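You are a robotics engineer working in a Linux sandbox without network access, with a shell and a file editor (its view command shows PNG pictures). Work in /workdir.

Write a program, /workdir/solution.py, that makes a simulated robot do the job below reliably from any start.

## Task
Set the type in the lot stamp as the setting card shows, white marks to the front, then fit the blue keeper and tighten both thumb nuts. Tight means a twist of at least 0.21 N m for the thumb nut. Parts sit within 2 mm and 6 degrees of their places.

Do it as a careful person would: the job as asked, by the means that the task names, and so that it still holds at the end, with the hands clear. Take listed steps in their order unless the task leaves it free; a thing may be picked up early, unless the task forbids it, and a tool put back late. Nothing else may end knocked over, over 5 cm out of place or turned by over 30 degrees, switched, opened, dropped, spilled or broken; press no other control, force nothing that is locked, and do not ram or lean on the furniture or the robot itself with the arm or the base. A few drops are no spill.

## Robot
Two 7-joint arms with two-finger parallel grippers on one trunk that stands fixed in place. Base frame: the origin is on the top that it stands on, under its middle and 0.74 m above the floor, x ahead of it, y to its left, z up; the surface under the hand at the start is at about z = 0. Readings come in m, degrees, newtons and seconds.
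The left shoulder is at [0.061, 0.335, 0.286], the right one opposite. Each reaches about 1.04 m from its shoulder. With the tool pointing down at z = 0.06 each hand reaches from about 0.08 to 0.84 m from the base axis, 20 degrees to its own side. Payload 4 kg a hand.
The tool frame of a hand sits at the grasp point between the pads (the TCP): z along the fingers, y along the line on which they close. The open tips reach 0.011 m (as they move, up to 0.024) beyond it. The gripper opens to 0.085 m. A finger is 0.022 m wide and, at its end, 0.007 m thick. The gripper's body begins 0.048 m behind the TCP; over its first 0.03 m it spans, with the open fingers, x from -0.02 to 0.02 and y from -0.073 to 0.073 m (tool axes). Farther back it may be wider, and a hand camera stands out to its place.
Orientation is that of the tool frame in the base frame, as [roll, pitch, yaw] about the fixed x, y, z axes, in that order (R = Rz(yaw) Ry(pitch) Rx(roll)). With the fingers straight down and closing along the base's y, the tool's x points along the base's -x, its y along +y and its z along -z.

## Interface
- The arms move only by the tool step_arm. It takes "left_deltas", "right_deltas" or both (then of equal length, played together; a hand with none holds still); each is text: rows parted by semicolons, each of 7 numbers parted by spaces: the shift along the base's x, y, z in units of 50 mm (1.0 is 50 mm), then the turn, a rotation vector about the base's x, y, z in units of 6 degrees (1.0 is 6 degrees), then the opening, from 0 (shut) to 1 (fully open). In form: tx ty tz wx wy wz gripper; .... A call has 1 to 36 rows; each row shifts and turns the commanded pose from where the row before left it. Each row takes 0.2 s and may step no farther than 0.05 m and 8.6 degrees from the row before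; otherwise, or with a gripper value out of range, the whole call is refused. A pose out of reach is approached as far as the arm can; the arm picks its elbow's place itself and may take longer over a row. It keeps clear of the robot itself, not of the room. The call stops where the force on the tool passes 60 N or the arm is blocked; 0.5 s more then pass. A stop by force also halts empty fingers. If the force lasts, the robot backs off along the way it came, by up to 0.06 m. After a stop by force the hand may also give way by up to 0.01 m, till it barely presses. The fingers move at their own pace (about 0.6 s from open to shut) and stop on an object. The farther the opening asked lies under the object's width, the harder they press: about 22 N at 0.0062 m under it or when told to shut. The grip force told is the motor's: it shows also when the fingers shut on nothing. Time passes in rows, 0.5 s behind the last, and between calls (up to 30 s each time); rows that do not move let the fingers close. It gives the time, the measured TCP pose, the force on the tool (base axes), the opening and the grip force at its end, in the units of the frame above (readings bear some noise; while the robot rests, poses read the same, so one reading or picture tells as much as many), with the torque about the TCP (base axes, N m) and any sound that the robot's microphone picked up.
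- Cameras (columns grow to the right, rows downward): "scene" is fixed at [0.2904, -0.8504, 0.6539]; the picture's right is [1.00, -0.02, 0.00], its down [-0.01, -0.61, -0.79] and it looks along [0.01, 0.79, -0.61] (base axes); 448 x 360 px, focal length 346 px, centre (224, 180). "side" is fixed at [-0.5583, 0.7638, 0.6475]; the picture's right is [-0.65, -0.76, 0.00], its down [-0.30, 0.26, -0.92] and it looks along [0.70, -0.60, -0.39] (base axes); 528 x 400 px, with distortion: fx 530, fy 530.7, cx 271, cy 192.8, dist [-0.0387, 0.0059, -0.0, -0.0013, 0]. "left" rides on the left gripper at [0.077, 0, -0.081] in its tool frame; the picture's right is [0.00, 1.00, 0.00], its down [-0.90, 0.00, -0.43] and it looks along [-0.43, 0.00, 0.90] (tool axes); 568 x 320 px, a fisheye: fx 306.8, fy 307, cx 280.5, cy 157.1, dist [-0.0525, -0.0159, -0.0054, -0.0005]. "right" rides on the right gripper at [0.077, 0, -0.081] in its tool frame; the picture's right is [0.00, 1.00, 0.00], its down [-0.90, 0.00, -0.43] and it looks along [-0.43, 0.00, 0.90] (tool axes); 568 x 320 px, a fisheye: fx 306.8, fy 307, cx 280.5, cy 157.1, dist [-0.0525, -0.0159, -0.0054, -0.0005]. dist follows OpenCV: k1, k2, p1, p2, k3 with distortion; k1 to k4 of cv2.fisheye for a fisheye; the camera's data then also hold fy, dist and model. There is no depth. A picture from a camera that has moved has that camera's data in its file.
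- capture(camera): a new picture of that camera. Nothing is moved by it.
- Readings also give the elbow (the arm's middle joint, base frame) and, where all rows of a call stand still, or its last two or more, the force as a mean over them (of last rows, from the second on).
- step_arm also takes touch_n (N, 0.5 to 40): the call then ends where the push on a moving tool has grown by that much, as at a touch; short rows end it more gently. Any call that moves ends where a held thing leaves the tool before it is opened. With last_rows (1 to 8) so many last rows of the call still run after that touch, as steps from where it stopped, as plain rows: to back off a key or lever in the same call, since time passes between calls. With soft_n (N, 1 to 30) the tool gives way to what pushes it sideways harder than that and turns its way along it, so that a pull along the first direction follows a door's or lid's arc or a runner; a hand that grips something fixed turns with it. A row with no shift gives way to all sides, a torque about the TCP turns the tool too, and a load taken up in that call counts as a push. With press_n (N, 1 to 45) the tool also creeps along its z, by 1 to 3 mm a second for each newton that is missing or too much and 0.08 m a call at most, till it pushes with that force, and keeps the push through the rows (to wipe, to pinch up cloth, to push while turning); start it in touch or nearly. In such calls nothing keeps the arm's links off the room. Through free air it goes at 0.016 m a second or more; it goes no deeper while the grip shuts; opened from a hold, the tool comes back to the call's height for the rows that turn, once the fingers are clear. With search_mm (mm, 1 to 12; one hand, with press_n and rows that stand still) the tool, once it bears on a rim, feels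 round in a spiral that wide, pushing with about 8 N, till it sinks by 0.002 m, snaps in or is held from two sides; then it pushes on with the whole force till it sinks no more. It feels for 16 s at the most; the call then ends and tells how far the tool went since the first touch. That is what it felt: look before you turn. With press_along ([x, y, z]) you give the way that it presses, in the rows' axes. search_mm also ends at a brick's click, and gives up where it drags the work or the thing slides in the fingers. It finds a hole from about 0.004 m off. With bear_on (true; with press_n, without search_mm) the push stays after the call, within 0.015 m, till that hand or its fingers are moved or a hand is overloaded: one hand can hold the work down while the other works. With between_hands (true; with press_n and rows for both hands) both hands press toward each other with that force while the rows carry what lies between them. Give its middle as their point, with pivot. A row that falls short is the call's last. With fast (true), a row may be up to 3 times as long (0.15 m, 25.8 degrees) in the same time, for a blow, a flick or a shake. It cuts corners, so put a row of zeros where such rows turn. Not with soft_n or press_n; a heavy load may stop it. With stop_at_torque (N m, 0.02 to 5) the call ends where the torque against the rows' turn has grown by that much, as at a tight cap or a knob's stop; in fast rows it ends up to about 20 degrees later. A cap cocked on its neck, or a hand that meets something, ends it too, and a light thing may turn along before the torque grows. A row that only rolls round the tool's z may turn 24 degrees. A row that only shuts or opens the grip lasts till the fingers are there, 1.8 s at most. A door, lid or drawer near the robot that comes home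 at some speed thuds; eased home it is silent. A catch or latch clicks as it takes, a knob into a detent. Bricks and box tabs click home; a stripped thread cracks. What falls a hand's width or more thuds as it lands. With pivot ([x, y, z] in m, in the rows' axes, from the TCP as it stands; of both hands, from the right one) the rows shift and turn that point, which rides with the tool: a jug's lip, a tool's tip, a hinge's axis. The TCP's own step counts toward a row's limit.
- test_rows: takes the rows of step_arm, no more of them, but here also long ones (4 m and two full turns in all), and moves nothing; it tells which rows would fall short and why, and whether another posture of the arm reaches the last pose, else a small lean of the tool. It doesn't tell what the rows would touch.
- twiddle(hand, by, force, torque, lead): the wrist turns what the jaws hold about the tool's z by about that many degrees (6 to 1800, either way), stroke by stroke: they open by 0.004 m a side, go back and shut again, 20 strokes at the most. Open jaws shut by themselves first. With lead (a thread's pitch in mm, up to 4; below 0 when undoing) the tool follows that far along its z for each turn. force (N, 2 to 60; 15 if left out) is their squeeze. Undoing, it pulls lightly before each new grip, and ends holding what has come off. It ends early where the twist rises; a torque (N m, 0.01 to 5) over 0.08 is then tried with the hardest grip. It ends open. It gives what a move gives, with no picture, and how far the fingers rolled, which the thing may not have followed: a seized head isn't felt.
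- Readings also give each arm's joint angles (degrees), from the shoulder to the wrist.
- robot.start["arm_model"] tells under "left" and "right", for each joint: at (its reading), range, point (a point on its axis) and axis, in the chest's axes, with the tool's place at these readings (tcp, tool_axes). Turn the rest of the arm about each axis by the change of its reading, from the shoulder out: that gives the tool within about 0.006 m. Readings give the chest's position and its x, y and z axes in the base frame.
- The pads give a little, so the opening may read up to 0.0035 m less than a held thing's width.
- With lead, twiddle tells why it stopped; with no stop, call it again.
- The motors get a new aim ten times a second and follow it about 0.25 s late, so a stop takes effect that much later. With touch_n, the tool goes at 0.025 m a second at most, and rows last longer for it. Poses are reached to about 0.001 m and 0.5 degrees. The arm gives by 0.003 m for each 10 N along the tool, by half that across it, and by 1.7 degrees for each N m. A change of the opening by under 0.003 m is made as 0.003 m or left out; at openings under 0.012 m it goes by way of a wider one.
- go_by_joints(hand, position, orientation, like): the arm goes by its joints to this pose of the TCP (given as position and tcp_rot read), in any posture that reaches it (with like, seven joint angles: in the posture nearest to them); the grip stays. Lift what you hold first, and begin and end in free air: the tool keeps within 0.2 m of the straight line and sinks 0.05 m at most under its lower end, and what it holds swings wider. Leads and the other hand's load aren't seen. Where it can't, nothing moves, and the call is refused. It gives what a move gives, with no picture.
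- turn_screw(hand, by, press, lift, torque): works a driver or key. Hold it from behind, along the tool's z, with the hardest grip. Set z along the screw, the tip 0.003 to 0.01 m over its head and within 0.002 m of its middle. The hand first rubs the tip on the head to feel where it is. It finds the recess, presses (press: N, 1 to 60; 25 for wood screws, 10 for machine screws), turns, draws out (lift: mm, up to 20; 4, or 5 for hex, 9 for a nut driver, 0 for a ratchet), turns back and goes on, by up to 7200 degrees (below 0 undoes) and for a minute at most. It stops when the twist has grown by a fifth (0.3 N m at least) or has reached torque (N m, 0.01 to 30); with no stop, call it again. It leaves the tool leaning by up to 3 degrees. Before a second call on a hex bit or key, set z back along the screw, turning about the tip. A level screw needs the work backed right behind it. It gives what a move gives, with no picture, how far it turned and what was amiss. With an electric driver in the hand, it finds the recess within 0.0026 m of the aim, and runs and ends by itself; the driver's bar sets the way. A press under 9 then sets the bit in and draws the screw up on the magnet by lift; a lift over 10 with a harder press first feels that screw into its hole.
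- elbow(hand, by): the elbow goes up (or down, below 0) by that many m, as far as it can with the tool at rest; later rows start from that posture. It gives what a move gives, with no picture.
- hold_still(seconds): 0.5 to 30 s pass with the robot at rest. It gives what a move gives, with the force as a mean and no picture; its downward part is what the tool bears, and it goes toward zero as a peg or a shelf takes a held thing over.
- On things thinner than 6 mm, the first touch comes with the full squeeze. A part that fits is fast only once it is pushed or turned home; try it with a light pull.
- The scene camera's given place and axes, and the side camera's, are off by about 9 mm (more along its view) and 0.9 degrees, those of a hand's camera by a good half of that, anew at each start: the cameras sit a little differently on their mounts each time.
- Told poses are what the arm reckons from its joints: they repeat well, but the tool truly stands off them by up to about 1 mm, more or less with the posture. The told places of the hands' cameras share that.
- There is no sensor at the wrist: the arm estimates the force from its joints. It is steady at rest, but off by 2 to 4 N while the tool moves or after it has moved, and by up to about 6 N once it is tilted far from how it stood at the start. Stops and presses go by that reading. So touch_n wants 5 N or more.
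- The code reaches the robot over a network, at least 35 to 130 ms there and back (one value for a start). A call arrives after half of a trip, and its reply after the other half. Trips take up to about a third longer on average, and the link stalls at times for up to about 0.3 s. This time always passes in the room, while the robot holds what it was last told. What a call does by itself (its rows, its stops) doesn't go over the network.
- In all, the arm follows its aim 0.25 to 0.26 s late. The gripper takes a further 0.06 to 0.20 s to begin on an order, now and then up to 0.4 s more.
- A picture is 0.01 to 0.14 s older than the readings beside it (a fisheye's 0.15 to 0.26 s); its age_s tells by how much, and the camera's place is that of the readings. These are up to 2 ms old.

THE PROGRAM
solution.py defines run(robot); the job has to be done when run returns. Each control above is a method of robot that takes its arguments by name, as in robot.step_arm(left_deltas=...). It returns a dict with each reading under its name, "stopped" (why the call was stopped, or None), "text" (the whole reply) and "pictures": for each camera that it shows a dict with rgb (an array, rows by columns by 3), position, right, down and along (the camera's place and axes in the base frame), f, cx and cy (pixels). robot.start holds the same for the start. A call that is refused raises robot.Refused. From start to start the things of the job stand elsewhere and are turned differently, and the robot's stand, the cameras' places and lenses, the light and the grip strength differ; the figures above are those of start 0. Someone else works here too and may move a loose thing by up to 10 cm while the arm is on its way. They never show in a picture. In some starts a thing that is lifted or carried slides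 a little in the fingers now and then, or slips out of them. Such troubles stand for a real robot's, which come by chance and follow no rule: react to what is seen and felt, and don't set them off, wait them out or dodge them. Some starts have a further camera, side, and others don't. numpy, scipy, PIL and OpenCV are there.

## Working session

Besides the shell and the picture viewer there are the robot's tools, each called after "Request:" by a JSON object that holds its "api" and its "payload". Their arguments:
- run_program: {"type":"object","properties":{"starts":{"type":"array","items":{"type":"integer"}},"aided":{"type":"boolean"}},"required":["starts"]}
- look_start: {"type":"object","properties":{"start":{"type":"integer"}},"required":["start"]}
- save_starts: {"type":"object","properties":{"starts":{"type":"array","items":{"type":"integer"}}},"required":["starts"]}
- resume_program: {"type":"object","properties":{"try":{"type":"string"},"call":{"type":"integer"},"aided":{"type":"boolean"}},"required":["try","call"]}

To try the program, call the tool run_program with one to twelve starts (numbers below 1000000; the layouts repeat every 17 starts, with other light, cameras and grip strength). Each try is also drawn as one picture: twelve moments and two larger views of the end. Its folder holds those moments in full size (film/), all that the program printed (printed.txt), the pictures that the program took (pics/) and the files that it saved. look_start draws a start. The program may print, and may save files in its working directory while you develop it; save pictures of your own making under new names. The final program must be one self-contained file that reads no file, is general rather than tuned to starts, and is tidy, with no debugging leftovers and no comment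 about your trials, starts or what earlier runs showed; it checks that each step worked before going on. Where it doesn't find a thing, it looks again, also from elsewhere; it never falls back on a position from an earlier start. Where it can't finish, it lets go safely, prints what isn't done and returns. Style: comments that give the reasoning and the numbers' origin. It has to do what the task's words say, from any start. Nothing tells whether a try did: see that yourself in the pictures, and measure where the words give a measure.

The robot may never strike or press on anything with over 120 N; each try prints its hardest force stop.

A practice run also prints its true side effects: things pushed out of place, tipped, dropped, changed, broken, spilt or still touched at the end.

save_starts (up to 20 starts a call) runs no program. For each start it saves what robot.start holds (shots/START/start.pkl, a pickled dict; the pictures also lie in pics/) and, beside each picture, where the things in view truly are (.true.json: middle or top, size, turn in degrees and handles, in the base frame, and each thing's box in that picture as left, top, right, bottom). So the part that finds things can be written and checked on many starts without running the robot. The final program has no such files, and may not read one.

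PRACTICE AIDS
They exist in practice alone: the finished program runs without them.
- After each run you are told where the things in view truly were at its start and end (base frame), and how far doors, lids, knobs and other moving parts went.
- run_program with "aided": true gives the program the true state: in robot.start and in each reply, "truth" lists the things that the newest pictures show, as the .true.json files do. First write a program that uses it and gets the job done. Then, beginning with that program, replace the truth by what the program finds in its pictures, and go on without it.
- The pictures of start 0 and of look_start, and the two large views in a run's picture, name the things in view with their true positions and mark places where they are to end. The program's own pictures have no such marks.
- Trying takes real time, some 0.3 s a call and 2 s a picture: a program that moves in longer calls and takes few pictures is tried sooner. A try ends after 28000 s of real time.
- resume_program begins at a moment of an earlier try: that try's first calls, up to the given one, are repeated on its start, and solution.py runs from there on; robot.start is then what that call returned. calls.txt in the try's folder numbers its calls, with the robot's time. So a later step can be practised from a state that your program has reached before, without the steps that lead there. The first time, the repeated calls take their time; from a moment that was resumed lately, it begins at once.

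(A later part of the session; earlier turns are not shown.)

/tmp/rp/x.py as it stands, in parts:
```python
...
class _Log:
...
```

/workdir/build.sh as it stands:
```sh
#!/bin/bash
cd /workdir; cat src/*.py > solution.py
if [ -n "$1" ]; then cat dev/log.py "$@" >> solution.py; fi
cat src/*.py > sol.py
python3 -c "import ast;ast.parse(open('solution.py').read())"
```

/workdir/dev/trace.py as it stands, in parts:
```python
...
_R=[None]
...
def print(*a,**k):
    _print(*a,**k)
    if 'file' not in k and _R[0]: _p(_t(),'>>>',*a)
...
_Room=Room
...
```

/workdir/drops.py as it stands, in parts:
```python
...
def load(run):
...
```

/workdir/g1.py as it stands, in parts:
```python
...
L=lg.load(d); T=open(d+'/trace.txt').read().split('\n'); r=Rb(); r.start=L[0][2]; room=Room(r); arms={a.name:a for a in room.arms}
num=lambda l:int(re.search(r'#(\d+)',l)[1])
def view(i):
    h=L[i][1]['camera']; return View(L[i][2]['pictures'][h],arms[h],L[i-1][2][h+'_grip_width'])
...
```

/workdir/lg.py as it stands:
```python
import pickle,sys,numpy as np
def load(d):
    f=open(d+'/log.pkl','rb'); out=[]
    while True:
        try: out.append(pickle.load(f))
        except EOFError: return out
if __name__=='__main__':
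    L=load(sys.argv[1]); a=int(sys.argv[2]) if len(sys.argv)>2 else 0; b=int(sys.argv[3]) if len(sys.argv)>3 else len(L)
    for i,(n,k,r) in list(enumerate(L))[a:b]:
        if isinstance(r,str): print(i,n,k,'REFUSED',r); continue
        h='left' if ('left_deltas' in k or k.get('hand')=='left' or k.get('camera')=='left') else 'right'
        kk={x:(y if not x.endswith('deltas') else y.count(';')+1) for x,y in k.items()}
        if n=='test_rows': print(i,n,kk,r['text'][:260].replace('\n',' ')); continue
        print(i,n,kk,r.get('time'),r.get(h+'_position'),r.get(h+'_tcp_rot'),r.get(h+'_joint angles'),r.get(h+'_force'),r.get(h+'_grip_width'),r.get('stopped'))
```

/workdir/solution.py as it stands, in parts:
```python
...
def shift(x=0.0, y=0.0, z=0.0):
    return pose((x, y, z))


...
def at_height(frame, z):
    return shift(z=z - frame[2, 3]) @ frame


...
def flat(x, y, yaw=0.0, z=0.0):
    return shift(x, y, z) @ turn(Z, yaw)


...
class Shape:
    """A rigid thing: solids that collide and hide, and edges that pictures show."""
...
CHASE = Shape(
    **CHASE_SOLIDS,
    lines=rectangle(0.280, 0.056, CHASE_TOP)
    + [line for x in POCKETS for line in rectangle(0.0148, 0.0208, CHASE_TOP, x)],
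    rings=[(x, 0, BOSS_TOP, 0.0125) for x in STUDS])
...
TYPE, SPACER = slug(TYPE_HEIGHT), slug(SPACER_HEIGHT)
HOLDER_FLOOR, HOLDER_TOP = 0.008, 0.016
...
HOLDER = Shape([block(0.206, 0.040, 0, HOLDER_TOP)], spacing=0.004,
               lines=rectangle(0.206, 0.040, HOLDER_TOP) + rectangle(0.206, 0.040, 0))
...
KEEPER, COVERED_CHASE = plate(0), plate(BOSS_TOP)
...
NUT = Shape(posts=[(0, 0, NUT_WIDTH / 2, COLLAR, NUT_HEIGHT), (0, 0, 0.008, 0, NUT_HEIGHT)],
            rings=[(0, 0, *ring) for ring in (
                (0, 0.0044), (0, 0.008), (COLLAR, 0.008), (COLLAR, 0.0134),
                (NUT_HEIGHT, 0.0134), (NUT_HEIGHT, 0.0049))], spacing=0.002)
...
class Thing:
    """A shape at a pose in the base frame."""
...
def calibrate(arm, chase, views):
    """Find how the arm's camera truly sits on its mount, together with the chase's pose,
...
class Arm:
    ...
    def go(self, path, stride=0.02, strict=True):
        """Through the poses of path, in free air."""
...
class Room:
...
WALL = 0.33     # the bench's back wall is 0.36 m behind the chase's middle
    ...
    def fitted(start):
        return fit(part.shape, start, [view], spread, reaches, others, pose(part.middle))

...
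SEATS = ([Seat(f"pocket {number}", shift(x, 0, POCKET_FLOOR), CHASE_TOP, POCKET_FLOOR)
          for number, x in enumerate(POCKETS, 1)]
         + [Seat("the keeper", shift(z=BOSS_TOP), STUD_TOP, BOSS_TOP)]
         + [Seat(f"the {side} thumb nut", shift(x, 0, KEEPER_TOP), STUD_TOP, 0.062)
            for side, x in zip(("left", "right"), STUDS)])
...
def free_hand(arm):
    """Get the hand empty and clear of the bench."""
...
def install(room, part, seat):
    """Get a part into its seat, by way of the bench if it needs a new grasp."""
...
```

Request:
{"api": "run_program", "payload": {"starts": [255428,386735,258509,555758,240573,501059,526330,788236,608923,815936,54905,619884]}}

```text
start 255428: the program ran to its end; ended at 1599 s after 737 calls; force stops 0; side effects: none; picture: runs/072_start255428/film.png
truly, at the start (base frame, m): letter p type middle [0.405, -0.288, 0.027], turned -90.0 degrees; figure seven type middle [0.405, 0.354, 0.027], turned -90.0 degrees; brass spacer middle [0.286, -0.148, 0.017], turned -107.0 degrees; figure two type middle [0.295, 0.312, 0.027], turned -90.0 degrees; figure five type middle [0.295, 0.186, 0.027], turned -90.0 degrees; figure four type middle [0.295, 0.228, 0.027], turned -90.0 degrees; figure three type middle [0.295, 0.27, 0.027], turned -90.0 degrees; brass spacer middle [0.226, -0.161, 0.017], turned 90.0 degrees; letter g type middle [0.405, 0.228, 0.027], turned -90.0 degrees; letter r type middle [0.405, -0.33, 0.027], turned -90.0 degrees; letter k type middle [0.405, -0.246, 0.027], turned -90.0 degrees; figure one type middle [0.295, 0.354, 0.027], turned -90.0 degrees; keeper plate middle [0.184, 0.002, 0.004], turned -67.0 degrees; thumb nut middle [0.351, -0.272, 0.008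], turned -85.0 degrees; thumb nut middle [0.337, -0.379, 0.008], turned -39.0 degrees; letter j type middle [0.405, 0.186, 0.027], turned -90.0 degrees
truly, at the end (base frame, m): letter p type middle [0.375, -0.124, 0.039], turned -90.0 degrees; figure seven type middle [0.375, -0.106, 0.039], turned -90.0 degrees; brass spacer middle [0.375, -0.09, 0.037], turned 90.0 degrees; figure two type middle [0.375, -0.072, 0.039], turned -90.0 degrees; figure five type middle [0.375, -0.056, 0.039], turned -90.0 degrees; figure four type middle [0.375, -0.038, 0.039], turned -90.0 degrees; figure three type middle [0.375, -0.021, 0.039], turned -90.0 degrees; brass spacer middle [0.375, -0.004, 0.037], turned -90.0 degrees; letter g type middle [0.375, 0.013, 0.039], turned -90.0 degrees; letter r type middle [0.375, 0.029, 0.039], turned -90.0 degrees; letter k type middle [0.375, 0.047, 0.039], turned -90.0 degrees; figure one type middle [0.375, 0.064, 0.039], turned -90.0 degrees; keeper plate middle [0.375, -0.031, 0.05], turned 90.0 degrees; thumb nut middle [0.375, 0.092, 0.062], turned 162.0 degrees; thumb nut middle [0.375, -0.152, 0.062], turned 177.0 degrees; type chase middle [0.375, -0.03, 0.033], turned -90.0 degrees
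Trying again for pocket 1: the piece of type has slipped out of the fingers.
Trying again for the right thumb nut: the thumb nut has slipped out of the fingers.
The stamp is set, the keeper is on and both nuts are tight.

start 386735: the program ran to its end; ended at 1345 s after 604 calls; force stops 0; side effects: none; picture: runs/072_start386735/film.png
truly, at the start (base frame, m): letter p type middle [0.405, -0.288, 0.027], turned -90.0 degrees; figure seven type middle [0.405, 0.354, 0.027], turned -90.0 degrees; brass spacer middle [0.341, -0.463, 0.017], turned 83.0 degrees; figure two type middle [0.295, 0.312, 0.027], turned -90.0 degrees; figure five type middle [0.295, 0.186, 0.027], turned -90.0 degrees; figure four type middle [0.295, 0.228, 0.027], turned -90.0 degrees; figure three type middle [0.295, 0.27, 0.027], turned -90.0 degrees; brass spacer middle [0.484, -0.338, 0.017], turned 83.0 degrees; letter g type middle [0.405, 0.228, 0.027], turned -90.0 degrees; letter r type middle [0.405, -0.33, 0.027], turned -90.0 degrees; letter k type middle [0.405, -0.246, 0.027], turned -90.0 degrees; figure one type middle [0.295, 0.354, 0.027], turned -90.0 degrees; keeper plate middle [0.166, 0.009, 0.004], turned 84.0 degrees; thumb nut middle [0.278, -0.147, 0.008], turned -53.0 degrees; thumb nut middle [0.329, -0.236, 0.008], turned -44.0 degrees; setting card middle [0.563, 0.087, 0.133], turned -95.0 degrees
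truly, at the end (base frame, m): letter p type middle [0.375, -0.123, 0.039], turned -90.0 degrees; figure seven type middle [0.375, -0.106, 0.039], turned -91.0 degrees; brass spacer middle [0.375, -0.004, 0.037], turned 90.0 degrees; figure two type middle [0.375, -0.072, 0.039], turned -90.0 degrees; figure five type middle [0.375, -0.055, 0.039], turned -90.0 degrees; figure four type middle [0.375, -0.038, 0.039], turned -90.0 degrees; figure three type middle [0.375, -0.021, 0.039], turned -90.0 degrees; brass spacer middle [0.375, -0.089, 0.037], turned -90.0 degrees; letter g type middle [0.375, 0.013, 0.039], turned -90.0 degrees; letter r type middle [0.375, 0.03, 0.039], turned -90.0 degrees; letter k type middle [0.375, 0.047, 0.039], turned -90.0 degrees; figure one type middle [0.375, 0.064, 0.039], turned -90.0 degrees; keeper plate middle [0.375, -0.029, 0.05], turned -90.0 degrees; thumb nut middle [0.375, 0.092, 0.062], turned -158.0 degrees; thumb nut middle [0.375, -0.152, 0.062], turned -153.0 degrees; type chase middle [0.375, -0.03, 0.033], turned -90.0 degrees
Trying again for the keeper: the fingers did not close on the keeper.
The stamp is set, the keeper is on and both nuts are tight.

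start 258509: the program ran to its end; ended at 1237 s after 552 calls; force stops 0; side effects: none; picture: runs/072_start258509/film.png
truly, at the start (base frame, m): letter p type middle [0.405, -0.288, 0.027], turned -90.0 degrees; figure seven type middle [0.405, 0.354, 0.027], turned -90.0 degrees; brass spacer middle [0.218, -0.293, 0.017], turned -141.0 degrees; figure two type middle [0.295, 0.312, 0.027], turned -90.0 degrees; figure five type middle [0.295, 0.186, 0.027], turned -90.0 degrees; figure four type middle [0.295, 0.228, 0.027], turned -90.0 degrees; figure three type middle [0.295, 0.27, 0.027], turned -90.0 degrees; brass spacer middle [0.257, -0.175, 0.017], turned -28.0 degrees; letter g type middle [0.405, 0.228, 0.027], turned -90.0 degrees; letter r type middle [0.405, -0.33, 0.027], turned -90.0 degrees; letter k type middle [0.405, -0.246, 0.027], turned -90.0 degrees; figure one type middle [0.295, 0.354, 0.027], turned -90.0 degrees; keeper plate middle [0.205, 0.002, 0.004], turned 101.0 degrees; thumb nut middle [0.279, -0.247, 0.008], turned 124.0 degrees; thumb nut middle [0.341, -0.286, 0.008], turned -63.0 degrees; setting card middle [0.564, 0.051, 0.133], turned -96.0 degrees
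truly, at the end (base frame, m): letter p type middle [0.375, -0.124, 0.039], turned -90.0 degrees; figure seven type middle [0.375, -0.106, 0.039], turned -90.0 degrees; brass spacer middle [0.375, -0.004, 0.037], turned 90.0 degrees; figure two type middle [0.375, -0.072, 0.039], turned -90.0 degrees; figure five type middle [0.375, -0.055, 0.039], turned -91.0 degrees; figure four type middle [0.375, -0.038, 0.039], turned -90.0 degrees; figure three type middle [0.375, -0.021, 0.039], turned -90.0 degrees; brass spacer middle [0.375, -0.089, 0.037], turned -90.0 degrees; letter g type middle [0.375, 0.013, 0.039], turned -90.0 degrees; letter r type middle [0.375, 0.029, 0.039], turned -91.0 degrees; letter k type middle [0.375, 0.047, 0.039], turned -90.0 degrees; figure one type middle [0.375, 0.064, 0.039], turned -90.0 degrees; keeper plate middle [0.376, -0.029, 0.05], turned -90.0 degrees; thumb nut middle [0.375, -0.152, 0.062], turned 7.0 degrees; thumb nut middle [0.375, 0.092, 0.062], turned 178.0 degrees; type chase middle [0.375, -0.03, 0.033], turned -90.0 degrees
The stamp is set, the keeper is on and both nuts are tight.

start 555758: the program ran to its end; ended at 1522 s after 680 calls; force stops 0; side effects: none; picture: runs/072_start555758/film.png
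truly, at the start (base frame, m): letter p type middle [0.405, -0.388, 0.027], turned -90.0 degrees; figure seven type middle [0.405, 0.254, 0.027], turned -90.0 degrees; brass spacer middle [0.264, -0.25, 0.014], turned -167.0 degrees; figure two type middle [0.295, 0.212, 0.027], turned -90.0 degrees; figure five type middle [0.295, 0.086, 0.027], turned -90.0 degrees; figure four type middle [0.295, 0.128, 0.027], turned -90.0 degrees; figure three type middle [0.295, 0.17, 0.027], turned -90.0 degrees; brass spacer middle [0.455, -0.308, 0.017], turned -28.0 degrees; letter g type middle [0.405, 0.128, 0.027], turned -90.0 degrees; letter r type middle [0.405, -0.43, 0.027], turned -90.0 degrees; letter k type middle [0.405, -0.346, 0.027], turned -90.0 degrees; figure one type middle [0.295, 0.254, 0.027], turned -90.0 degrees; keeper plate middle [0.257, -0.187, 0.004], turned -78.0 degrees; thumb nut middle [0.171, -0.244, 0.008], turned -98.0 degrees; thumb nut middle [0.207, -0.431, 0.008], turned -86.0 degrees; setting card middle [0.589, -0.101, 0.133], turned -92.0 degrees
truly, at the end (base frame, m): letter p type middle [0.375, -0.223, 0.039], turned -90.0 degrees; figure seven type middle [0.375, -0.206, 0.039], turned -89.0 degrees; brass spacer middle [0.375, -0.105, 0.037], turned 90.0 degrees; figure two type middle [0.375, -0.173, 0.039], turned -91.0 degrees; figure five type middle [0.375, -0.156, 0.039], turned -90.0 degrees; figure four type middle [0.375, -0.139, 0.039], turned -90.0 degrees; figure three type middle [0.375, -0.122, 0.039], turned -90.0 degrees; brass spacer middle [0.375, -0.19, 0.037], turned -90.0 degrees; letter g type middle [0.375, -0.087, 0.039], turned -90.0 degrees; letter r type middle [0.375, -0.071, 0.039], turned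 -90.0 degrees; letter k type middle [0.375, -0.054, 0.039], turned -90.0 degrees; figure one type middle [0.375, -0.037, 0.039], turned -91.0 degrees; keeper plate middle [0.375, -0.13, 0.05], turned 90.0 degrees; thumb nut middle [0.375, -0.008, 0.062], turned 156.0 degrees; thumb nut middle [0.375, -0.252, 0.062], turned 161.0 degrees; type chase middle [0.375, -0.13, 0.033], turned -90.0 degrees
Trying again for pocket 10: the spacer has slipped.
Trying again for pocket 10: the spacer has slipped.
The stamp is set, the keeper is on and both nuts are tight.

start 240573: the program ran to its end; ended at 1692 s after 706 calls; force stops 0; side effects: none; picture: runs/072_start240573/film.png
truly, at the start (base frame, m): letter p type middle [0.405, -0.338, 0.027], turned -90.0 degrees; figure seven type middle [0.405, 0.304, 0.027], turned -90.0 degrees; brass spacer middle [0.482, -0.084, 0.017], turned -50.0 degrees; figure two type middle [0.295, 0.262, 0.027], turned -90.0 degrees; figure five type middle [0.295, 0.136, 0.027], turned -90.0 degrees; figure four type middle [0.295, 0.178, 0.027], turned -90.0 degrees; figure three type middle [0.295, 0.22, 0.027], turned -90.0 degrees; brass spacer middle [0.354, -0.323, 0.017], turned 102.0 degrees; letter g type middle [0.405, 0.178, 0.027], turned -90.0 degrees; letter r type middle [0.405, -0.38, 0.027], turned -90.0 degrees; letter k type middle [0.405, -0.296, 0.027], turned -90.0 degrees; figure one type middle [0.295, 0.304, 0.027], turned -90.0 degrees; keeper plate middle [0.246, -0.075, 0.004], turned -67.0 degrees; thumb nut middle [0.227, -0.248, 0.008], turned -115.0 degrees; thumb nut middle [0.215, -0.355, 0.008], turned -67.0 degrees; letter j type middle [0.405, 0.136, 0.027],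 turned -90.0 degrees
truly, at the end (base frame, m): letter p type middle [0.375, -0.174, 0.039], turned -89.0 degrees; figure seven type middle [0.375, -0.156, 0.039], turned -89.0 degrees; brass spacer middle [0.375, -0.139, 0.037], turned 90.0 degrees; figure two type middle [0.374, -0.122, 0.039], turned -90.0 degrees; figure five type middle [0.375, -0.105, 0.039], turned -90.0 degrees; figure four type middle [0.375, -0.088, 0.039], turned -90.0 degrees; figure three type middle [0.375, -0.072, 0.039], turned -90.0 degrees; brass spacer middle [0.375, -0.054, 0.037], turned -90.0 degrees; letter g type middle [0.375, -0.037, 0.039], turned -90.0 degrees; letter r type middle [0.375, -0.02, 0.039], turned -90.0 degrees; letter k type middle [0.375, -0.003, 0.039], turned -91.0 degrees; figure one type middle [0.375, 0.014, 0.039], turned -90.0 degrees; keeper plate middle [0.375, -0.081, 0.05], turned 90.0 degrees; thumb nut middle [0.375, 0.042, 0.062], turned 142.0 degrees; thumb nut middle [0.375, -0.202, 0.062], turned -179.0 degrees; type chase middle [0.375, -0.08, 0.033], turned -90.0 degrees
Trying again for pocket 9: the piece of type has slipped.
Trying again for pocket 11: the piece of type has slipped out of the fingers.
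The stamp is set, the keeper is on and both nuts are tight.

start 501059: the program ran to its end; ended at 1349 s after 588 calls; force stops 0; side effects: none; picture: runs/072_start501059/film.png
truly, at the start (base frame, m): letter p type middle [0.355, -0.238, 0.027], turned -90.0 degrees; figure seven type middle [0.355, 0.404, 0.027], turned -90.0 degrees; brass spacer middle [0.273, -0.47, 0.017], turned 72.0 degrees; figure two type middle [0.245, 0.362, 0.027], turned -90.0 degrees; figure five type middle [0.245, 0.236, 0.027], turned -90.0 degrees; figure four type middle [0.245, 0.278, 0.027], turned -90.0 degrees; figure three type middle [0.245, 0.32, 0.027], turned -90.0 degrees; brass spacer middle [0.163, -0.267, 0.017], turned -57.0 degrees; letter g type middle [0.355, 0.278, 0.027], turned -90.0 degrees; letter r type middle [0.355, -0.28, 0.027], turned -90.0 degrees; letter k type middle [0.355, -0.196, 0.027], turned -90.0 degrees; figure one type middle [0.245, 0.404, 0.027], turned -90.0 degrees; keeper plate middle [0.142, 0.067, 0.004], turned 72.0 degrees; thumb nut middle [0.183, -0.113, 0.008], turned -79.0 degrees; thumb nut middle [0.231, -0.308, 0.008], turned 155.0 degrees; setting card middle [0.555, -0.096, 0.133], turned -91.0 degrees
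truly, at the end (base frame, m): letter p type middle [0.325, -0.073, 0.039], turned -90.0 degrees; figure seven type middle [0.325, -0.056, 0.039], turned -90.0 degrees; brass spacer middle [0.325, 0.046, 0.037], turned 90.0 degrees; figure two type middle [0.325, -0.022, 0.039], turned -90.0 degrees; figure five type middle [0.325, -0.005, 0.039], turned -91.0 degrees; figure four type middle [0.325, 0.012, 0.039], turned -89.0 degrees; figure three type middle [0.325, 0.029, 0.039], turned -90.0 degrees; brass spacer middle [0.325, -0.04, 0.037], turned -90.0 degrees; letter g type middle [0.325, 0.063, 0.039], turned -90.0 degrees; letter r type middle [0.325, 0.079, 0.039], turned -89.0 degrees; letter k type middle [0.325, 0.097, 0.039], turned -90.0 degrees; figure one type middle [0.325, 0.114, 0.039], turned -90.0 degrees; keeper plate middle [0.325, 0.021, 0.05], turned -90.0 degrees; thumb nut middle [0.324, 0.142, 0.062], turned 169.0 degrees; thumb nut middle [0.325, -0.102, 0.062], turned 49.0 degrees; type chase middle [0.325, 0.02, 0.033], turned -90.0 degrees
The stamp is set, the keeper is on and both nuts are tight.

start 526330: the program ran to its end; ended at 2107 s after 1084 calls; force stops 0; side effects: none; picture: runs/072_start526330/film.png
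truly, at the start (base frame, m): letter p type middle [0.224, -0.066, 0.027], turned -135.0 degrees; figure seven type middle [0.678, 0.388, 0.027], turned -135.0 degrees; brass spacer middle [0.09, -0.063, 0.017], turned -131.0 degrees; figure two type middle [0.571, 0.436, 0.027], turned -135.0 degrees; figure five type middle [0.482, 0.347, 0.027], turned -135.0 degrees; figure four type middle [0.511, 0.377, 0.027], turned -135.0 degrees; figure three type middle [0.541, 0.406, 0.027], turned -135.0 degrees; brass spacer middle [0.12, -0.08, 0.01], turned 40.0 degrees; letter g type middle [0.589, 0.299, 0.027], turned -135.0 degrees; letter r type middle [0.194, -0.096, 0.027], turned -135.0 degrees; letter k type middle [0.254, -0.036, 0.027], turned -135.0 degrees; figure one type middle [0.6, 0.466, 0.027], turned -135.0 degrees; keeper plate middle [0.268, 0.386, 0.004], turned 9.0 degrees; thumb nut middle [0.211, 0.074, 0.008], turned -155.0 degrees; thumb nut middle [0.123, 0.069, 0.008], turned 55.0 degrees; setting card middle [0.49, -0.034, 0.133], turned -131.0 degrees
truly, at the end (base frame, m): letter p type middle [0.32, 0.072, 0.039], turned -135.0 degrees; figure seven type middle [0.332, 0.084, 0.039], turned -135.0 degrees; brass spacer middle [0.404, 0.156, 0.037], turned -135.0 degrees; figure two type middle [0.356, 0.108, 0.039], turned -135.0 degrees; figure five type middle [0.368, 0.12, 0.039], turned -135.0 degrees; figure four type middle [0.38, 0.132, 0.039], turned -134.0 degrees; figure three type middle [0.392, 0.144, 0.039], turned -135.0 degrees; brass spacer middle [0.343, 0.096, 0.037], turned -135.0 degrees; letter g type middle [0.416, 0.168, 0.039], turned -135.0 degrees; letter r type middle [0.428, 0.18, 0.039], turned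 -136.0 degrees; letter k type middle [0.44, 0.192, 0.039], turned -136.0 degrees; figure one type middle [0.452, 0.204, 0.039], turned -135.0 degrees; keeper plate middle [0.385, 0.138, 0.05], turned 45.0 degrees; thumb nut middle [0.299, 0.052, 0.062], turned 42.0 degrees; thumb nut middle [0.472, 0.224, 0.062], turned -118.0 degrees; type chase middle [0.385, 0.138, 0.033], turned -135.0 degrees
Trying again for pocket 2: the piece of type has slipped out of the fingers.
Trying again for pocket 10: the right arm finds no way to [0.316 0.182 0.15 ].
Trying again for pocket 10: the spacer has slipped out of the fingers.
Trying again for the keeper: the fingers did not close on the keeper.
Trying again for the keeper: the keeper has slipped out of the fingers.
Trying again for the keeper: the keeper has slipped out of the fingers.
Trying again for the keeper: the keeper has slipped out of the fingers.
Trying again for the left thumb nut: the thumb nut has slipped out of the fingers.
The stamp is set, the keeper is on and both nuts are tight.

start 788236: the program ran to its end; ended at 1202 s after 546 calls; force stops 0; side effects: none; picture: runs/072_start788236/film.png
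truly, at the start (base frame, m): letter p type middle [0.405, -0.288, 0.027], turned -90.0 degrees; figure seven type middle [0.405, 0.354, 0.027], turned -90.0 degrees; brass spacer middle [0.237, -0.438, 0.017], turned -35.0 degrees; figure two type middle [0.295, 0.312, 0.027], turned -90.0 degrees; figure five type middle [0.295, 0.186, 0.027], turned -90.0 degrees; figure four type middle [0.295, 0.228, 0.027], turned -90.0 degrees; figure three type middle [0.295, 0.27, 0.027], turned -90.0 degrees; brass spacer middle [0.282, -0.07, 0.017], turned -8.0 degrees; letter g type middle [0.405, 0.228, 0.027], turned -90.0 degrees; letter r type middle [0.405, -0.33, 0.027], turned -90.0 degrees; letter k type middle [0.405, -0.246, 0.027], turned -90.0 degrees; figure one type middle [0.295, 0.354, 0.027], turned -90.0 degrees; keeper plate middle [0.186, 0.062, 0.004], turned -81.0 degrees; thumb nut middle [0.295, -0.182, 0.008], turned 19.0 degrees; thumb nut middle [0.16, -0.265, 0.008], turned -158.0 degrees; letter j type middle [0.405, 0.186, 0.027], turned -90.0 degrees
truly, at the end (base frame, m): letter p type middle [0.375, -0.123, 0.039], turned -90.0 degrees; figure seven type middle [0.375, -0.106, 0.039], turned -90.0 degrees; brass spacer middle [0.375, -0.089, 0.037], turned -90.0 degrees; figure two type middle [0.375, -0.073, 0.039], turned -90.0 degrees; figure five type middle [0.375, -0.056, 0.039], turned -90.0 degrees; figure four type middle [0.375, -0.039, 0.039], turned -90.0 degrees; figure three type middle [0.375, -0.021, 0.039], turned -90.0 degrees; brass spacer middle [0.375, -0.004, 0.037], turned 90.0 degrees; letter g type middle [0.375, 0.013, 0.039], turned -90.0 degrees; letter r type middle [0.375, 0.03, 0.039], turned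 -90.0 degrees; letter k type middle [0.375, 0.047, 0.039], turned -90.0 degrees; figure one type middle [0.375, 0.063, 0.039], turned -90.0 degrees; keeper plate middle [0.375, -0.029, 0.05], turned 90.0 degrees; thumb nut middle [0.375, -0.152, 0.062], turned -89.0 degrees; thumb nut middle [0.375, 0.092, 0.062], turned 92.0 degrees; type chase middle [0.375, -0.03, 0.033], turned -90.0 degrees
The stamp is set, the keeper is on and both nuts are tight.

start 608923: the program ran to its end; ended at 1513 s after 648 calls; force stops 0; side effects: none; picture: runs/072_start608923/film.png
truly, at the start (base frame, m): letter p type middle [0.405, -0.288, 0.027], turned -90.0 degrees; figure seven type middle [0.405, 0.354, 0.027], turned -90.0 degrees; brass spacer middle [0.363, -0.493, 0.017], turned 179.0 degrees; figure two type middle [0.295, 0.312, 0.027], turned -90.0 degrees; figure five type middle [0.295, 0.186, 0.027], turned -90.0 degrees; figure four type middle [0.295, 0.228, 0.027], turned -90.0 degrees; figure three type middle [0.295, 0.27, 0.027], turned -90.0 degrees; brass spacer middle [0.261, -0.003, 0.017], turned 4.0 degrees; letter g type middle [0.405, 0.228, 0.027], turned -90.0 degrees; letter r type middle [0.405, -0.33, 0.027], turned -90.0 degrees; letter k type middle [0.405, -0.246, 0.027], turned -90.0 degrees; figure one type middle [0.295, 0.354, 0.027], turned -90.0 degrees; keeper plate middle [0.19, -0.144, 0.004], turned 82.0 degrees; thumb nut middle [0.281, -0.24, 0.008], turned -113.0 degrees; thumb nut middle [0.285, -0.316, 0.008], turned -78.0 degrees; letter j type middle [0.405, 0.186, 0.027], turned -90.0 degrees
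truly, at the end (base frame, m): letter p type middle [0.375, -0.123, 0.039], turned -90.0 degrees; figure seven type middle [0.375, -0.106, 0.039], turned -90.0 degrees; brass spacer middle [0.375, -0.089, 0.037], turned -90.0 degrees; figure two type middle [0.375, -0.072, 0.039], turned -91.0 degrees; figure five type middle [0.375, -0.055, 0.039], turned -90.0 degrees; figure four type middle [0.375, -0.038, 0.039], turned -90.0 degrees; figure three type middle [0.375, -0.021, 0.039], turned -90.0 degrees; brass spacer middle [0.375, -0.004, 0.037], turned 90.0 degrees; letter g type middle [0.375, 0.013, 0.039], turned -90.0 degrees; letter r type middle [0.375, 0.03, 0.039], turned -90.0 degrees; letter k type middle [0.375, 0.047, 0.039], turned -90.0 degrees; figure one type middle [0.375, 0.064, 0.039], turned -90.0 degrees; keeper plate middle [0.375, -0.029, 0.05], turned -90.0 degrees; thumb nut middle [0.375, -0.152, 0.062], turned 137.0 degrees; thumb nut middle [0.375, 0.092, 0.062], turned 163.0 degrees; type chase middle [0.375, -0.03, 0.033], turned -90.0 degrees
Trying again for the keeper: the keeper has slipped out of the fingers.
Trying again for the left thumb nut: the thumb nut has slipped out of the fingers.
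The stamp is set, the keeper is on and both nuts are tight.

start 815936: the program ran to its end; ended at 1549 s after 714 calls; force stops 0; side effects: none; picture: runs/072_start815936/film.png
truly, at the start (base frame, m): letter p type middle [0.355, -0.238, 0.027], turned -90.0 degrees; figure seven type middle [0.355, 0.404, 0.027], turned -90.0 degrees; brass spacer middle [0.204, -0.197, 0.017], turned 75.0 degrees; figure two type middle [0.245, 0.362, 0.027], turned -90.0 degrees; figure five type middle [0.245, 0.236, 0.027], turned -90.0 degrees; figure four type middle [0.245, 0.278, 0.027], turned -90.0 degrees; figure three type middle [0.245, 0.32, 0.027], turned -90.0 degrees; brass spacer middle [0.202, -0.316, 0.017], turned 81.0 degrees; letter g type middle [0.355, 0.278, 0.027], turned -90.0 degrees; letter r type middle [0.355, -0.28, 0.027], turned -90.0 degrees; letter k type middle [0.355, -0.196, 0.027], turned -90.0 degrees; figure one type middle [0.245, 0.404, 0.027], turned -90.0 degrees; keeper plate middle [0.127, -0.087, 0.004], turned 100.0 degrees; thumb nut middle [0.26, -0.137, 0.008], turned -98.0 degrees; thumb nut middle [0.267, -0.26, 0.008], turned 0.0 degrees; setting card middle [0.526, 0.009, 0.133], turned -92.0 degrees
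truly, at the end (base frame, m): letter p type middle [0.325, -0.073, 0.039], turned -90.0 degrees; figure seven type middle [0.325, -0.057, 0.039], turned -90.0 degrees; brass spacer middle [0.325, -0.039, 0.037], turned -90.0 degrees; figure two type middle [0.325, -0.022, 0.039], turned -91.0 degrees; figure five type middle [0.325, -0.005, 0.039], turned -90.0 degrees; figure four type middle [0.325, 0.011, 0.039], turned -90.0 degrees; figure three type middle [0.325, 0.028, 0.039], turned -90.0 degrees; brass spacer middle [0.325, 0.045, 0.037], turned -90.0 degrees; letter g type middle [0.325, 0.062, 0.039], turned -90.0 degrees; letter r type middle [0.325, 0.08, 0.039], turned -90.0 degrees; letter k type middle [0.325, 0.097, 0.039], turned -90.0 degrees; figure one type middle [0.325, 0.113, 0.039], turned -90.0 degrees; keeper plate middle [0.325, 0.02, 0.05], turned 90.0 degrees; thumb nut middle [0.325, 0.142, 0.062], turned 148.0 degrees; thumb nut middle [0.325, -0.102, 0.062], turned -98.0 degrees; type chase middle [0.325, 0.02, 0.033], turned -90.0 degrees
Trying again for pocket 5: the spacer has slipped out of the fingers.
Trying again for the right thumb nut: the thumb nut has slipped out of the fingers.
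The stamp is set, the keeper is on and both nuts are tight.

start 54905: the program ran to its end; ended at 1518 s after 666 calls; force stops 0; side effects: none; picture: runs/072_start54905/film.png
truly, at the start (base frame, m): letter p type middle [0.355, -0.388, 0.027], turned -90.0 degrees; figure seven type middle [0.355, 0.254, 0.027], turned -90.0 degrees; brass spacer middle [0.448, -0.362, 0.017], turned -30.0 degrees; figure two type middle [0.245, 0.212, 0.027], turned -90.0 degrees; figure five type middle [0.245, 0.086, 0.027], turned -90.0 degrees; figure four type middle [0.245, 0.128, 0.027], turned -90.0 degrees; figure three type middle [0.245, 0.17, 0.027], turned -90.0 degrees; brass spacer middle [0.289, -0.546, 0.017], turned 105.0 degrees; letter g type middle [0.355, 0.128, 0.027], turned -90.0 degrees; letter r type middle [0.355, -0.43, 0.027], turned -90.0 degrees; letter k type middle [0.355, -0.346, 0.027], turned -90.0 degrees; figure one type middle [0.245, 0.254, 0.027], turned -90.0 degrees; keeper plate middle [0.165, -0.11, 0.004], turned -71.0 degrees; thumb nut middle [0.141, -0.287, 0.008], turned -118.0 degrees; thumb nut middle [0.217, -0.463, 0.008], turned -82.0 degrees; letter j type middle [0.355, 0.086, 0.027], turned -90.0 degrees
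truly, at the end (base frame, m): letter p type middle [0.325, -0.223, 0.039], turned -90.0 degrees; figure seven type middle [0.325, -0.207, 0.039], turned -90.0 degrees; brass spacer middle [0.325, -0.105, 0.037], turned 90.0 degrees; figure two type middle [0.325, -0.172, 0.039], turned -90.0 degrees; figure five type middle [0.325, -0.155, 0.039], turned -89.0 degrees; figure four type middle [0.325, -0.139, 0.039], turned -90.0 degrees; figure three type middle [0.325, -0.121, 0.039], turned -90.0 degrees; brass spacer middle [0.325, -0.19, 0.037], turned 90.0 degrees; letter g type middle [0.325, -0.088, 0.039], turned -90.0 degrees; letter r type middle [0.325, -0.071, 0.039], turned -90.0 degrees; letter k type middle [0.325, -0.053, 0.039], turned -90.0 degrees; figure one type middle [0.325, -0.036, 0.039], turned -90.0 degrees; keeper plate middle [0.325, -0.129, 0.05], turned 90.0 degrees; thumb nut middle [0.325, -0.008, 0.062], turned 126.0 degrees; thumb nut middle [0.325, -0.252, 0.062], turned 159.0 degrees; type chase middle [0.325, -0.13, 0.033], turned -90.0 degrees
Trying again for pocket 3: the piece of type has slipped out of the fingers.
Trying again for pocket 3: the piece of type has slipped out of the fingers.
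The stamp is set, the keeper is on and both nuts are tight.

start 619884: the program ran to its end; ended at 1227 s after 554 calls; force stops 0; side effects: none; picture: runs/072_start619884/film.png
truly, at the start (base frame, m): letter p type middle [0.405, -0.388, 0.027], turned -90.0 degrees; figure seven type middle [0.405, 0.254, 0.027], turned -90.0 degrees; brass spacer middle [0.568, -0.451, 0.017], turned 98.0 degrees; figure two type middle [0.295, 0.212, 0.027], turned -90.0 degrees; figure five type middle [0.295, 0.086, 0.027], turned -90.0 degrees; figure four type middle [0.295, 0.128, 0.027], turned -90.0 degrees; figure three type middle [0.295, 0.17, 0.027], turned -90.0 degrees; brass spacer middle [0.494, -0.364, 0.017], turned -160.0 degrees; letter g type middle [0.405, 0.128, 0.027], turned -90.0 degrees; letter r type middle [0.405, -0.43, 0.027], turned -90.0 degrees; letter k type middle [0.405, -0.346, 0.027], turned -90.0 degrees; figure one type middle [0.295, 0.254, 0.027], turned -90.0 degrees; keeper plate middle [0.164, -0.148, 0.004], turned -46.0 degrees; thumb nut middle [0.28, -0.293, 0.008], turned -86.0 degrees; thumb nut middle [0.323, -0.485, 0.008], turned 126.0 degrees; letter j type middle [0.405, 0.086, 0.027], turned -90.0 degrees
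truly, at the end (base frame, m): letter p type middle [0.375, -0.223, 0.039], turned -90.0 degrees; figure seven type middle [0.375, -0.206, 0.039], turned -90.0 degrees; brass spacer middle [0.375, -0.189, 0.037], turned 90.0 degrees; figure two type middle [0.375, -0.172, 0.039], turned -89.0 degrees; figure five type middle [0.375, -0.155, 0.039], turned -89.0 degrees; figure four type middle [0.375, -0.138, 0.039], turned -90.0 degrees; figure three type middle [0.375, -0.121, 0.039], turned -90.0 degrees; brass spacer middle [0.375, -0.104, 0.037], turned -90.0 degrees; letter g type middle [0.375, -0.087, 0.039], turned -90.0 degrees; letter r type middle [0.375, -0.07, 0.039], turned -90.0 degrees; letter k type middle [0.375, -0.053, 0.039], turned -90.0 degrees; figure one type middle [0.375, -0.036, 0.039], turned -90.0 degrees; keeper plate middle [0.376, -0.13, 0.05], turned 90.0 degrees; thumb nut middle [0.375, -0.008, 0.062], turned 162.0 degrees; thumb nut middle [0.375, -0.252, 0.062], turned 15.0 degrees; type chase middle [0.375, -0.13, 0.033], turned -90.0 degrees
The stamp is set, the keeper is on and both nuts are tight.
```

```bash
cd /workdir; cmp solution.py final_072.py && echo same; sed -n 768,776p runs/071_start12/calls.txt; cat dev/log.py; grep -n "calibrate" runs/071_start12/trace.txt
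```

```text
same
768 1498.3 s hold_still
769 1498.3 s capture
770 1498.5 s test_rows
771 1500.6 s step_arm
772 1501.8 s hold_still
773 1501.8 s capture
774 1501.9 s test_rows
775 1506.5 s step_arm
776 1507.6 s hold_still


import pickle as _pickle
REPLAY=None
class _Log:
    def __init__(s, robot):
        s._r=robot; s.start=robot.start; s.Refused=robot.Refused; s.f=open('log.pkl','wb'); s.n=0; s.old=[]
        if REPLAY:
            f=open('/workdir/runs/%s/log.pkl'%REPLAY[0],'rb'); s.start=_pickle.load(f)[2]; n=0
            while n<REPLAY[1]:
                s.old.append(_pickle.load(f)); n+=not isinstance(s.old[-1][2],str)
        s.truth=s.start.get('truth')
        _pickle.dump(('start',{},s.start),s.f)
    def __getattr__(s,name):
        f=getattr(s._r,name)
        def call(**k):
            try:
                if s.old:
                    n,k,r=s.old.pop(0); assert n==name,('replay',s.n,n,name)
                    if isinstance(r,str): raise s.Refused(r)
                else: r=f(**k)
            except s.Refused as e:
                _pickle.dump((name,k,str(e)),s.f); print('   REFUSED',name,e); raise
            s.n+=1; s.truth=r.get('truth',s.truth)
            _pickle.dump((name,k,r),s.f); s.f.flush(); return r
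        return call
6:  94.3 #53 calibrate left n=4 sup 0.98 [ -0.2   3.8 -13.3]
7: 122.2 #71 calibrate right n=8 sup 0.92 [-1.7 -0.7 -5.5]
```

View /workdir/runs/072_start526330/film.png

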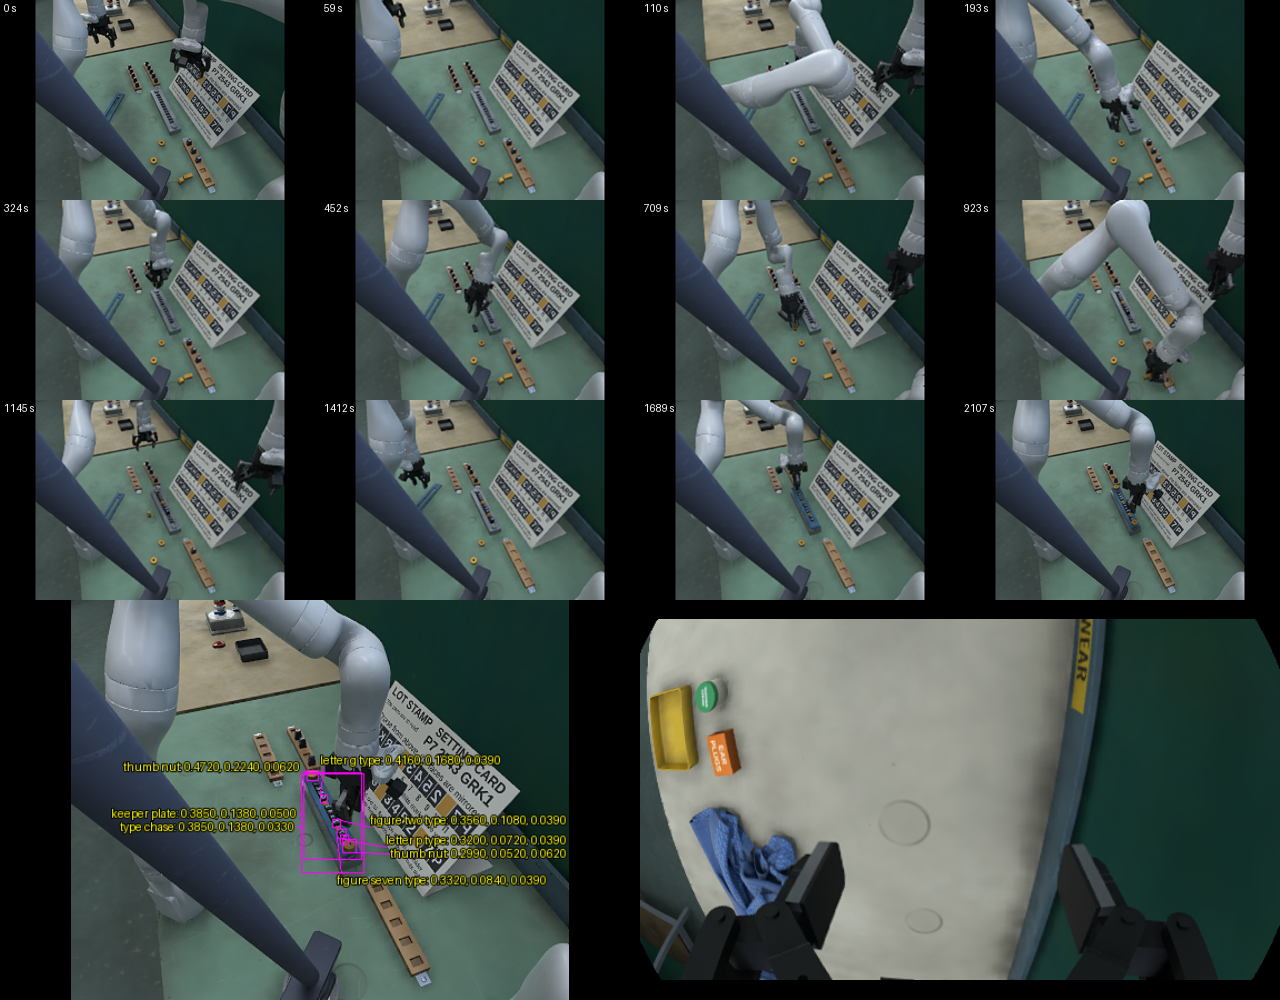

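```bash
cd /workdir; export OMP_NUM_THREADS=1 OPENBLAS_NUM_THREADS=1; cat > g3.py <<'EOF'
from g1 import *
h='left'
n=[num(l) for l in T if 'calibrate '+h in l][-1]; cc=[i for i in range(n+1) if L[i][0]=='capture' and L[i][1]['camera']==h][-4:]
print(calibrate(arms[h],ch,[view(i) for i in cc])[1],[(a.mount_error[:3,3]*1000).round(1) for a in room.arms])
rd={}
for i in range(774): 
    if isinstance(L[i][2],dict): rd.update({k:v for k,v in L[i][2].items() if k!='pictures'})
pickle.dump((L[0][2],rd,[a.mount_error for a in room.arms]),open('/workdir/g3.pkl','wb'))
EOF
python3 g3.py; cat dev/trace.py > dev/_gap.py; cat >> dev/_gap.py <<'EOF'

def run(robot):
    start,rd,errs=_pickle.load(open('/workdir/g3.pkl','rb'))
    log=_Log(robot); now=robot.start; log.start=start
    room=_R[0]=_Room(log); room.readings.update(rd); room.readings.update(now)
    for arm,e in zip(room.arms,errs):
        arm.mount_error,arm.calibrated,arm.mount_doubt,arm.aim=e,True,.0012,arm.tool
    ch=flat(.3254,-.1289,-89.84); room.chase=Thing(CHASE,ch,'chase'); room.things.append(room.chase)
    room.walls=[Thing(Shape([((-2, WALL, 0), (2, 1, 2))]), ch, "wall"),Thing(Shape([((-0.24, 0.15, 0), (0.24, WALL, 0.28))]), ch)]
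    room.things+=[Thing(HOLDER,ch@shift(x,y),'holder') for x,y in((.3,.03),(-.3,.03),(-.3,-.08))]
    room.things+=[Thing(TYPE,ch@shift(x,.03,HOLDER_FLOOR),'t') for x in(-.341,-.299,-.215)]
    for i,seat in enumerate(SEATS[:14]):
        p=Thing(NUT if i==13 else KEEPER if i==12 else SPACER if i in(4,9) else TYPE,ch@seat.frame,'p'); room.fitted[p]=seat.frame; room.things.append(p)
    room.worker=room.arms[0]
    nut=Thing(NUT,ch@shift(-.042,-.0997),'thumb nut'); nut.origin=nut.frame
    try:
        install(room,nut,SEATS[14]); print('fitted')
    except Trouble as t: print('stopped',t)
    for arm in room.arms:
        free_hand(arm); arm.go([at_height(arm.aim, max(arm.aim[2, 3], 0.18))], strict=False)
EOF
./build.sh dev/_gap.py; python3 - <<'EOF'
import pickle,runpy,os
os.makedirs('/tmp/dry',exist_ok=True); os.chdir('/tmp/dry')
g=runpy.run_path('/workdir/solution.py')
class R:
    class Refused(Exception): pass
    start={}
    def __getattr__(s,n):
        def f(**k): print('first call',n); raise SystemExit
        return f
g['run'](R())
EOF
```

```text
0.9833333333333333 [array([ -0.2,   3.9, -13.3]), array([-2.1, -0.5, -5.2])]
first call test_rows
```

Request:
{"api": "resume_program", "payload": {"try": "071_start12", "call": 773}}

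```text
start 12: the program ran to its end; ended at 2203 s after 238 calls; force stops 0; side effects: none; picture: runs/073_start12/film.png
truly, at the start (base frame, m): letter p type middle [0.355, -0.388, 0.027], turned -90.0 degrees; figure seven type middle [0.355, 0.254, 0.027], turned -90.0 degrees; brass spacer middle [0.448, -0.362, 0.017], turned -30.0 degrees; figure two type middle [0.245, 0.212, 0.027], turned -90.0 degrees; figure five type middle [0.245, 0.086, 0.027], turned -90.0 degrees; figure four type middle [0.245, 0.128, 0.027], turned -90.0 degrees; figure three type middle [0.245, 0.17, 0.027], turned -90.0 degrees; brass spacer middle [0.289, -0.546, 0.017], turned 105.0 degrees; letter g type middle [0.355, 0.128, 0.027], turned -90.0 degrees; letter r type middle [0.355, -0.43, 0.027], turned -90.0 degrees; letter k type middle [0.355, -0.346, 0.027], turned -90.0 degrees; figure one type middle [0.245, 0.254, 0.027], turned -90.0 degrees; keeper plate middle [0.165, -0.11, 0.004], turned -71.0 degrees; thumb nut middle [0.141, -0.287, 0.008], turned -118.0 degrees; thumb nut middle [0.217, -0.463, 0.008], turned -82.0 degrees; setting card middle [0.569, -0.12, 0.133], turned -93.0 degrees
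truly, at the end (base frame, m): letter p type middle [0.325, -0.223, 0.039], turned -90.0 degrees; figure seven type middle [0.325, -0.206, 0.039], turned -90.0 degrees; brass spacer middle [0.325, -0.104, 0.037], turned 90.0 degrees; figure two type middle [0.325, -0.172, 0.039], turned -90.0 degrees; figure five type middle [0.325, -0.155, 0.039], turned -90.0 degrees; figure four type middle [0.325, -0.138, 0.039], turned -90.0 degrees; figure three type middle [0.325, -0.121, 0.039], turned -90.0 degrees; brass spacer middle [0.325, -0.189, 0.037], turned 90.0 degrees; letter g type middle [0.325, -0.088, 0.039], turned -90.0 degrees; letter r type middle [0.325, -0.07, 0.039], turned -90.0 degrees; letter k type middle [0.325, -0.053, 0.039], turned -90.0 degrees; figure one type middle [0.325, -0.036, 0.039], turned -90.0 degrees; keeper plate middle [0.325, -0.129, 0.05], turned 90.0 degrees; thumb nut middle [0.325, -0.008, 0.062], turned -17.0 degrees; thumb nut middle [0.325, -0.252, 0.062], turned 82.0 degrees; type chase middle [0.325, -0.13, 0.033], turned -90.0 degrees
Trying again for the right thumb nut: cannot find the thumb nut again.
fitted
```

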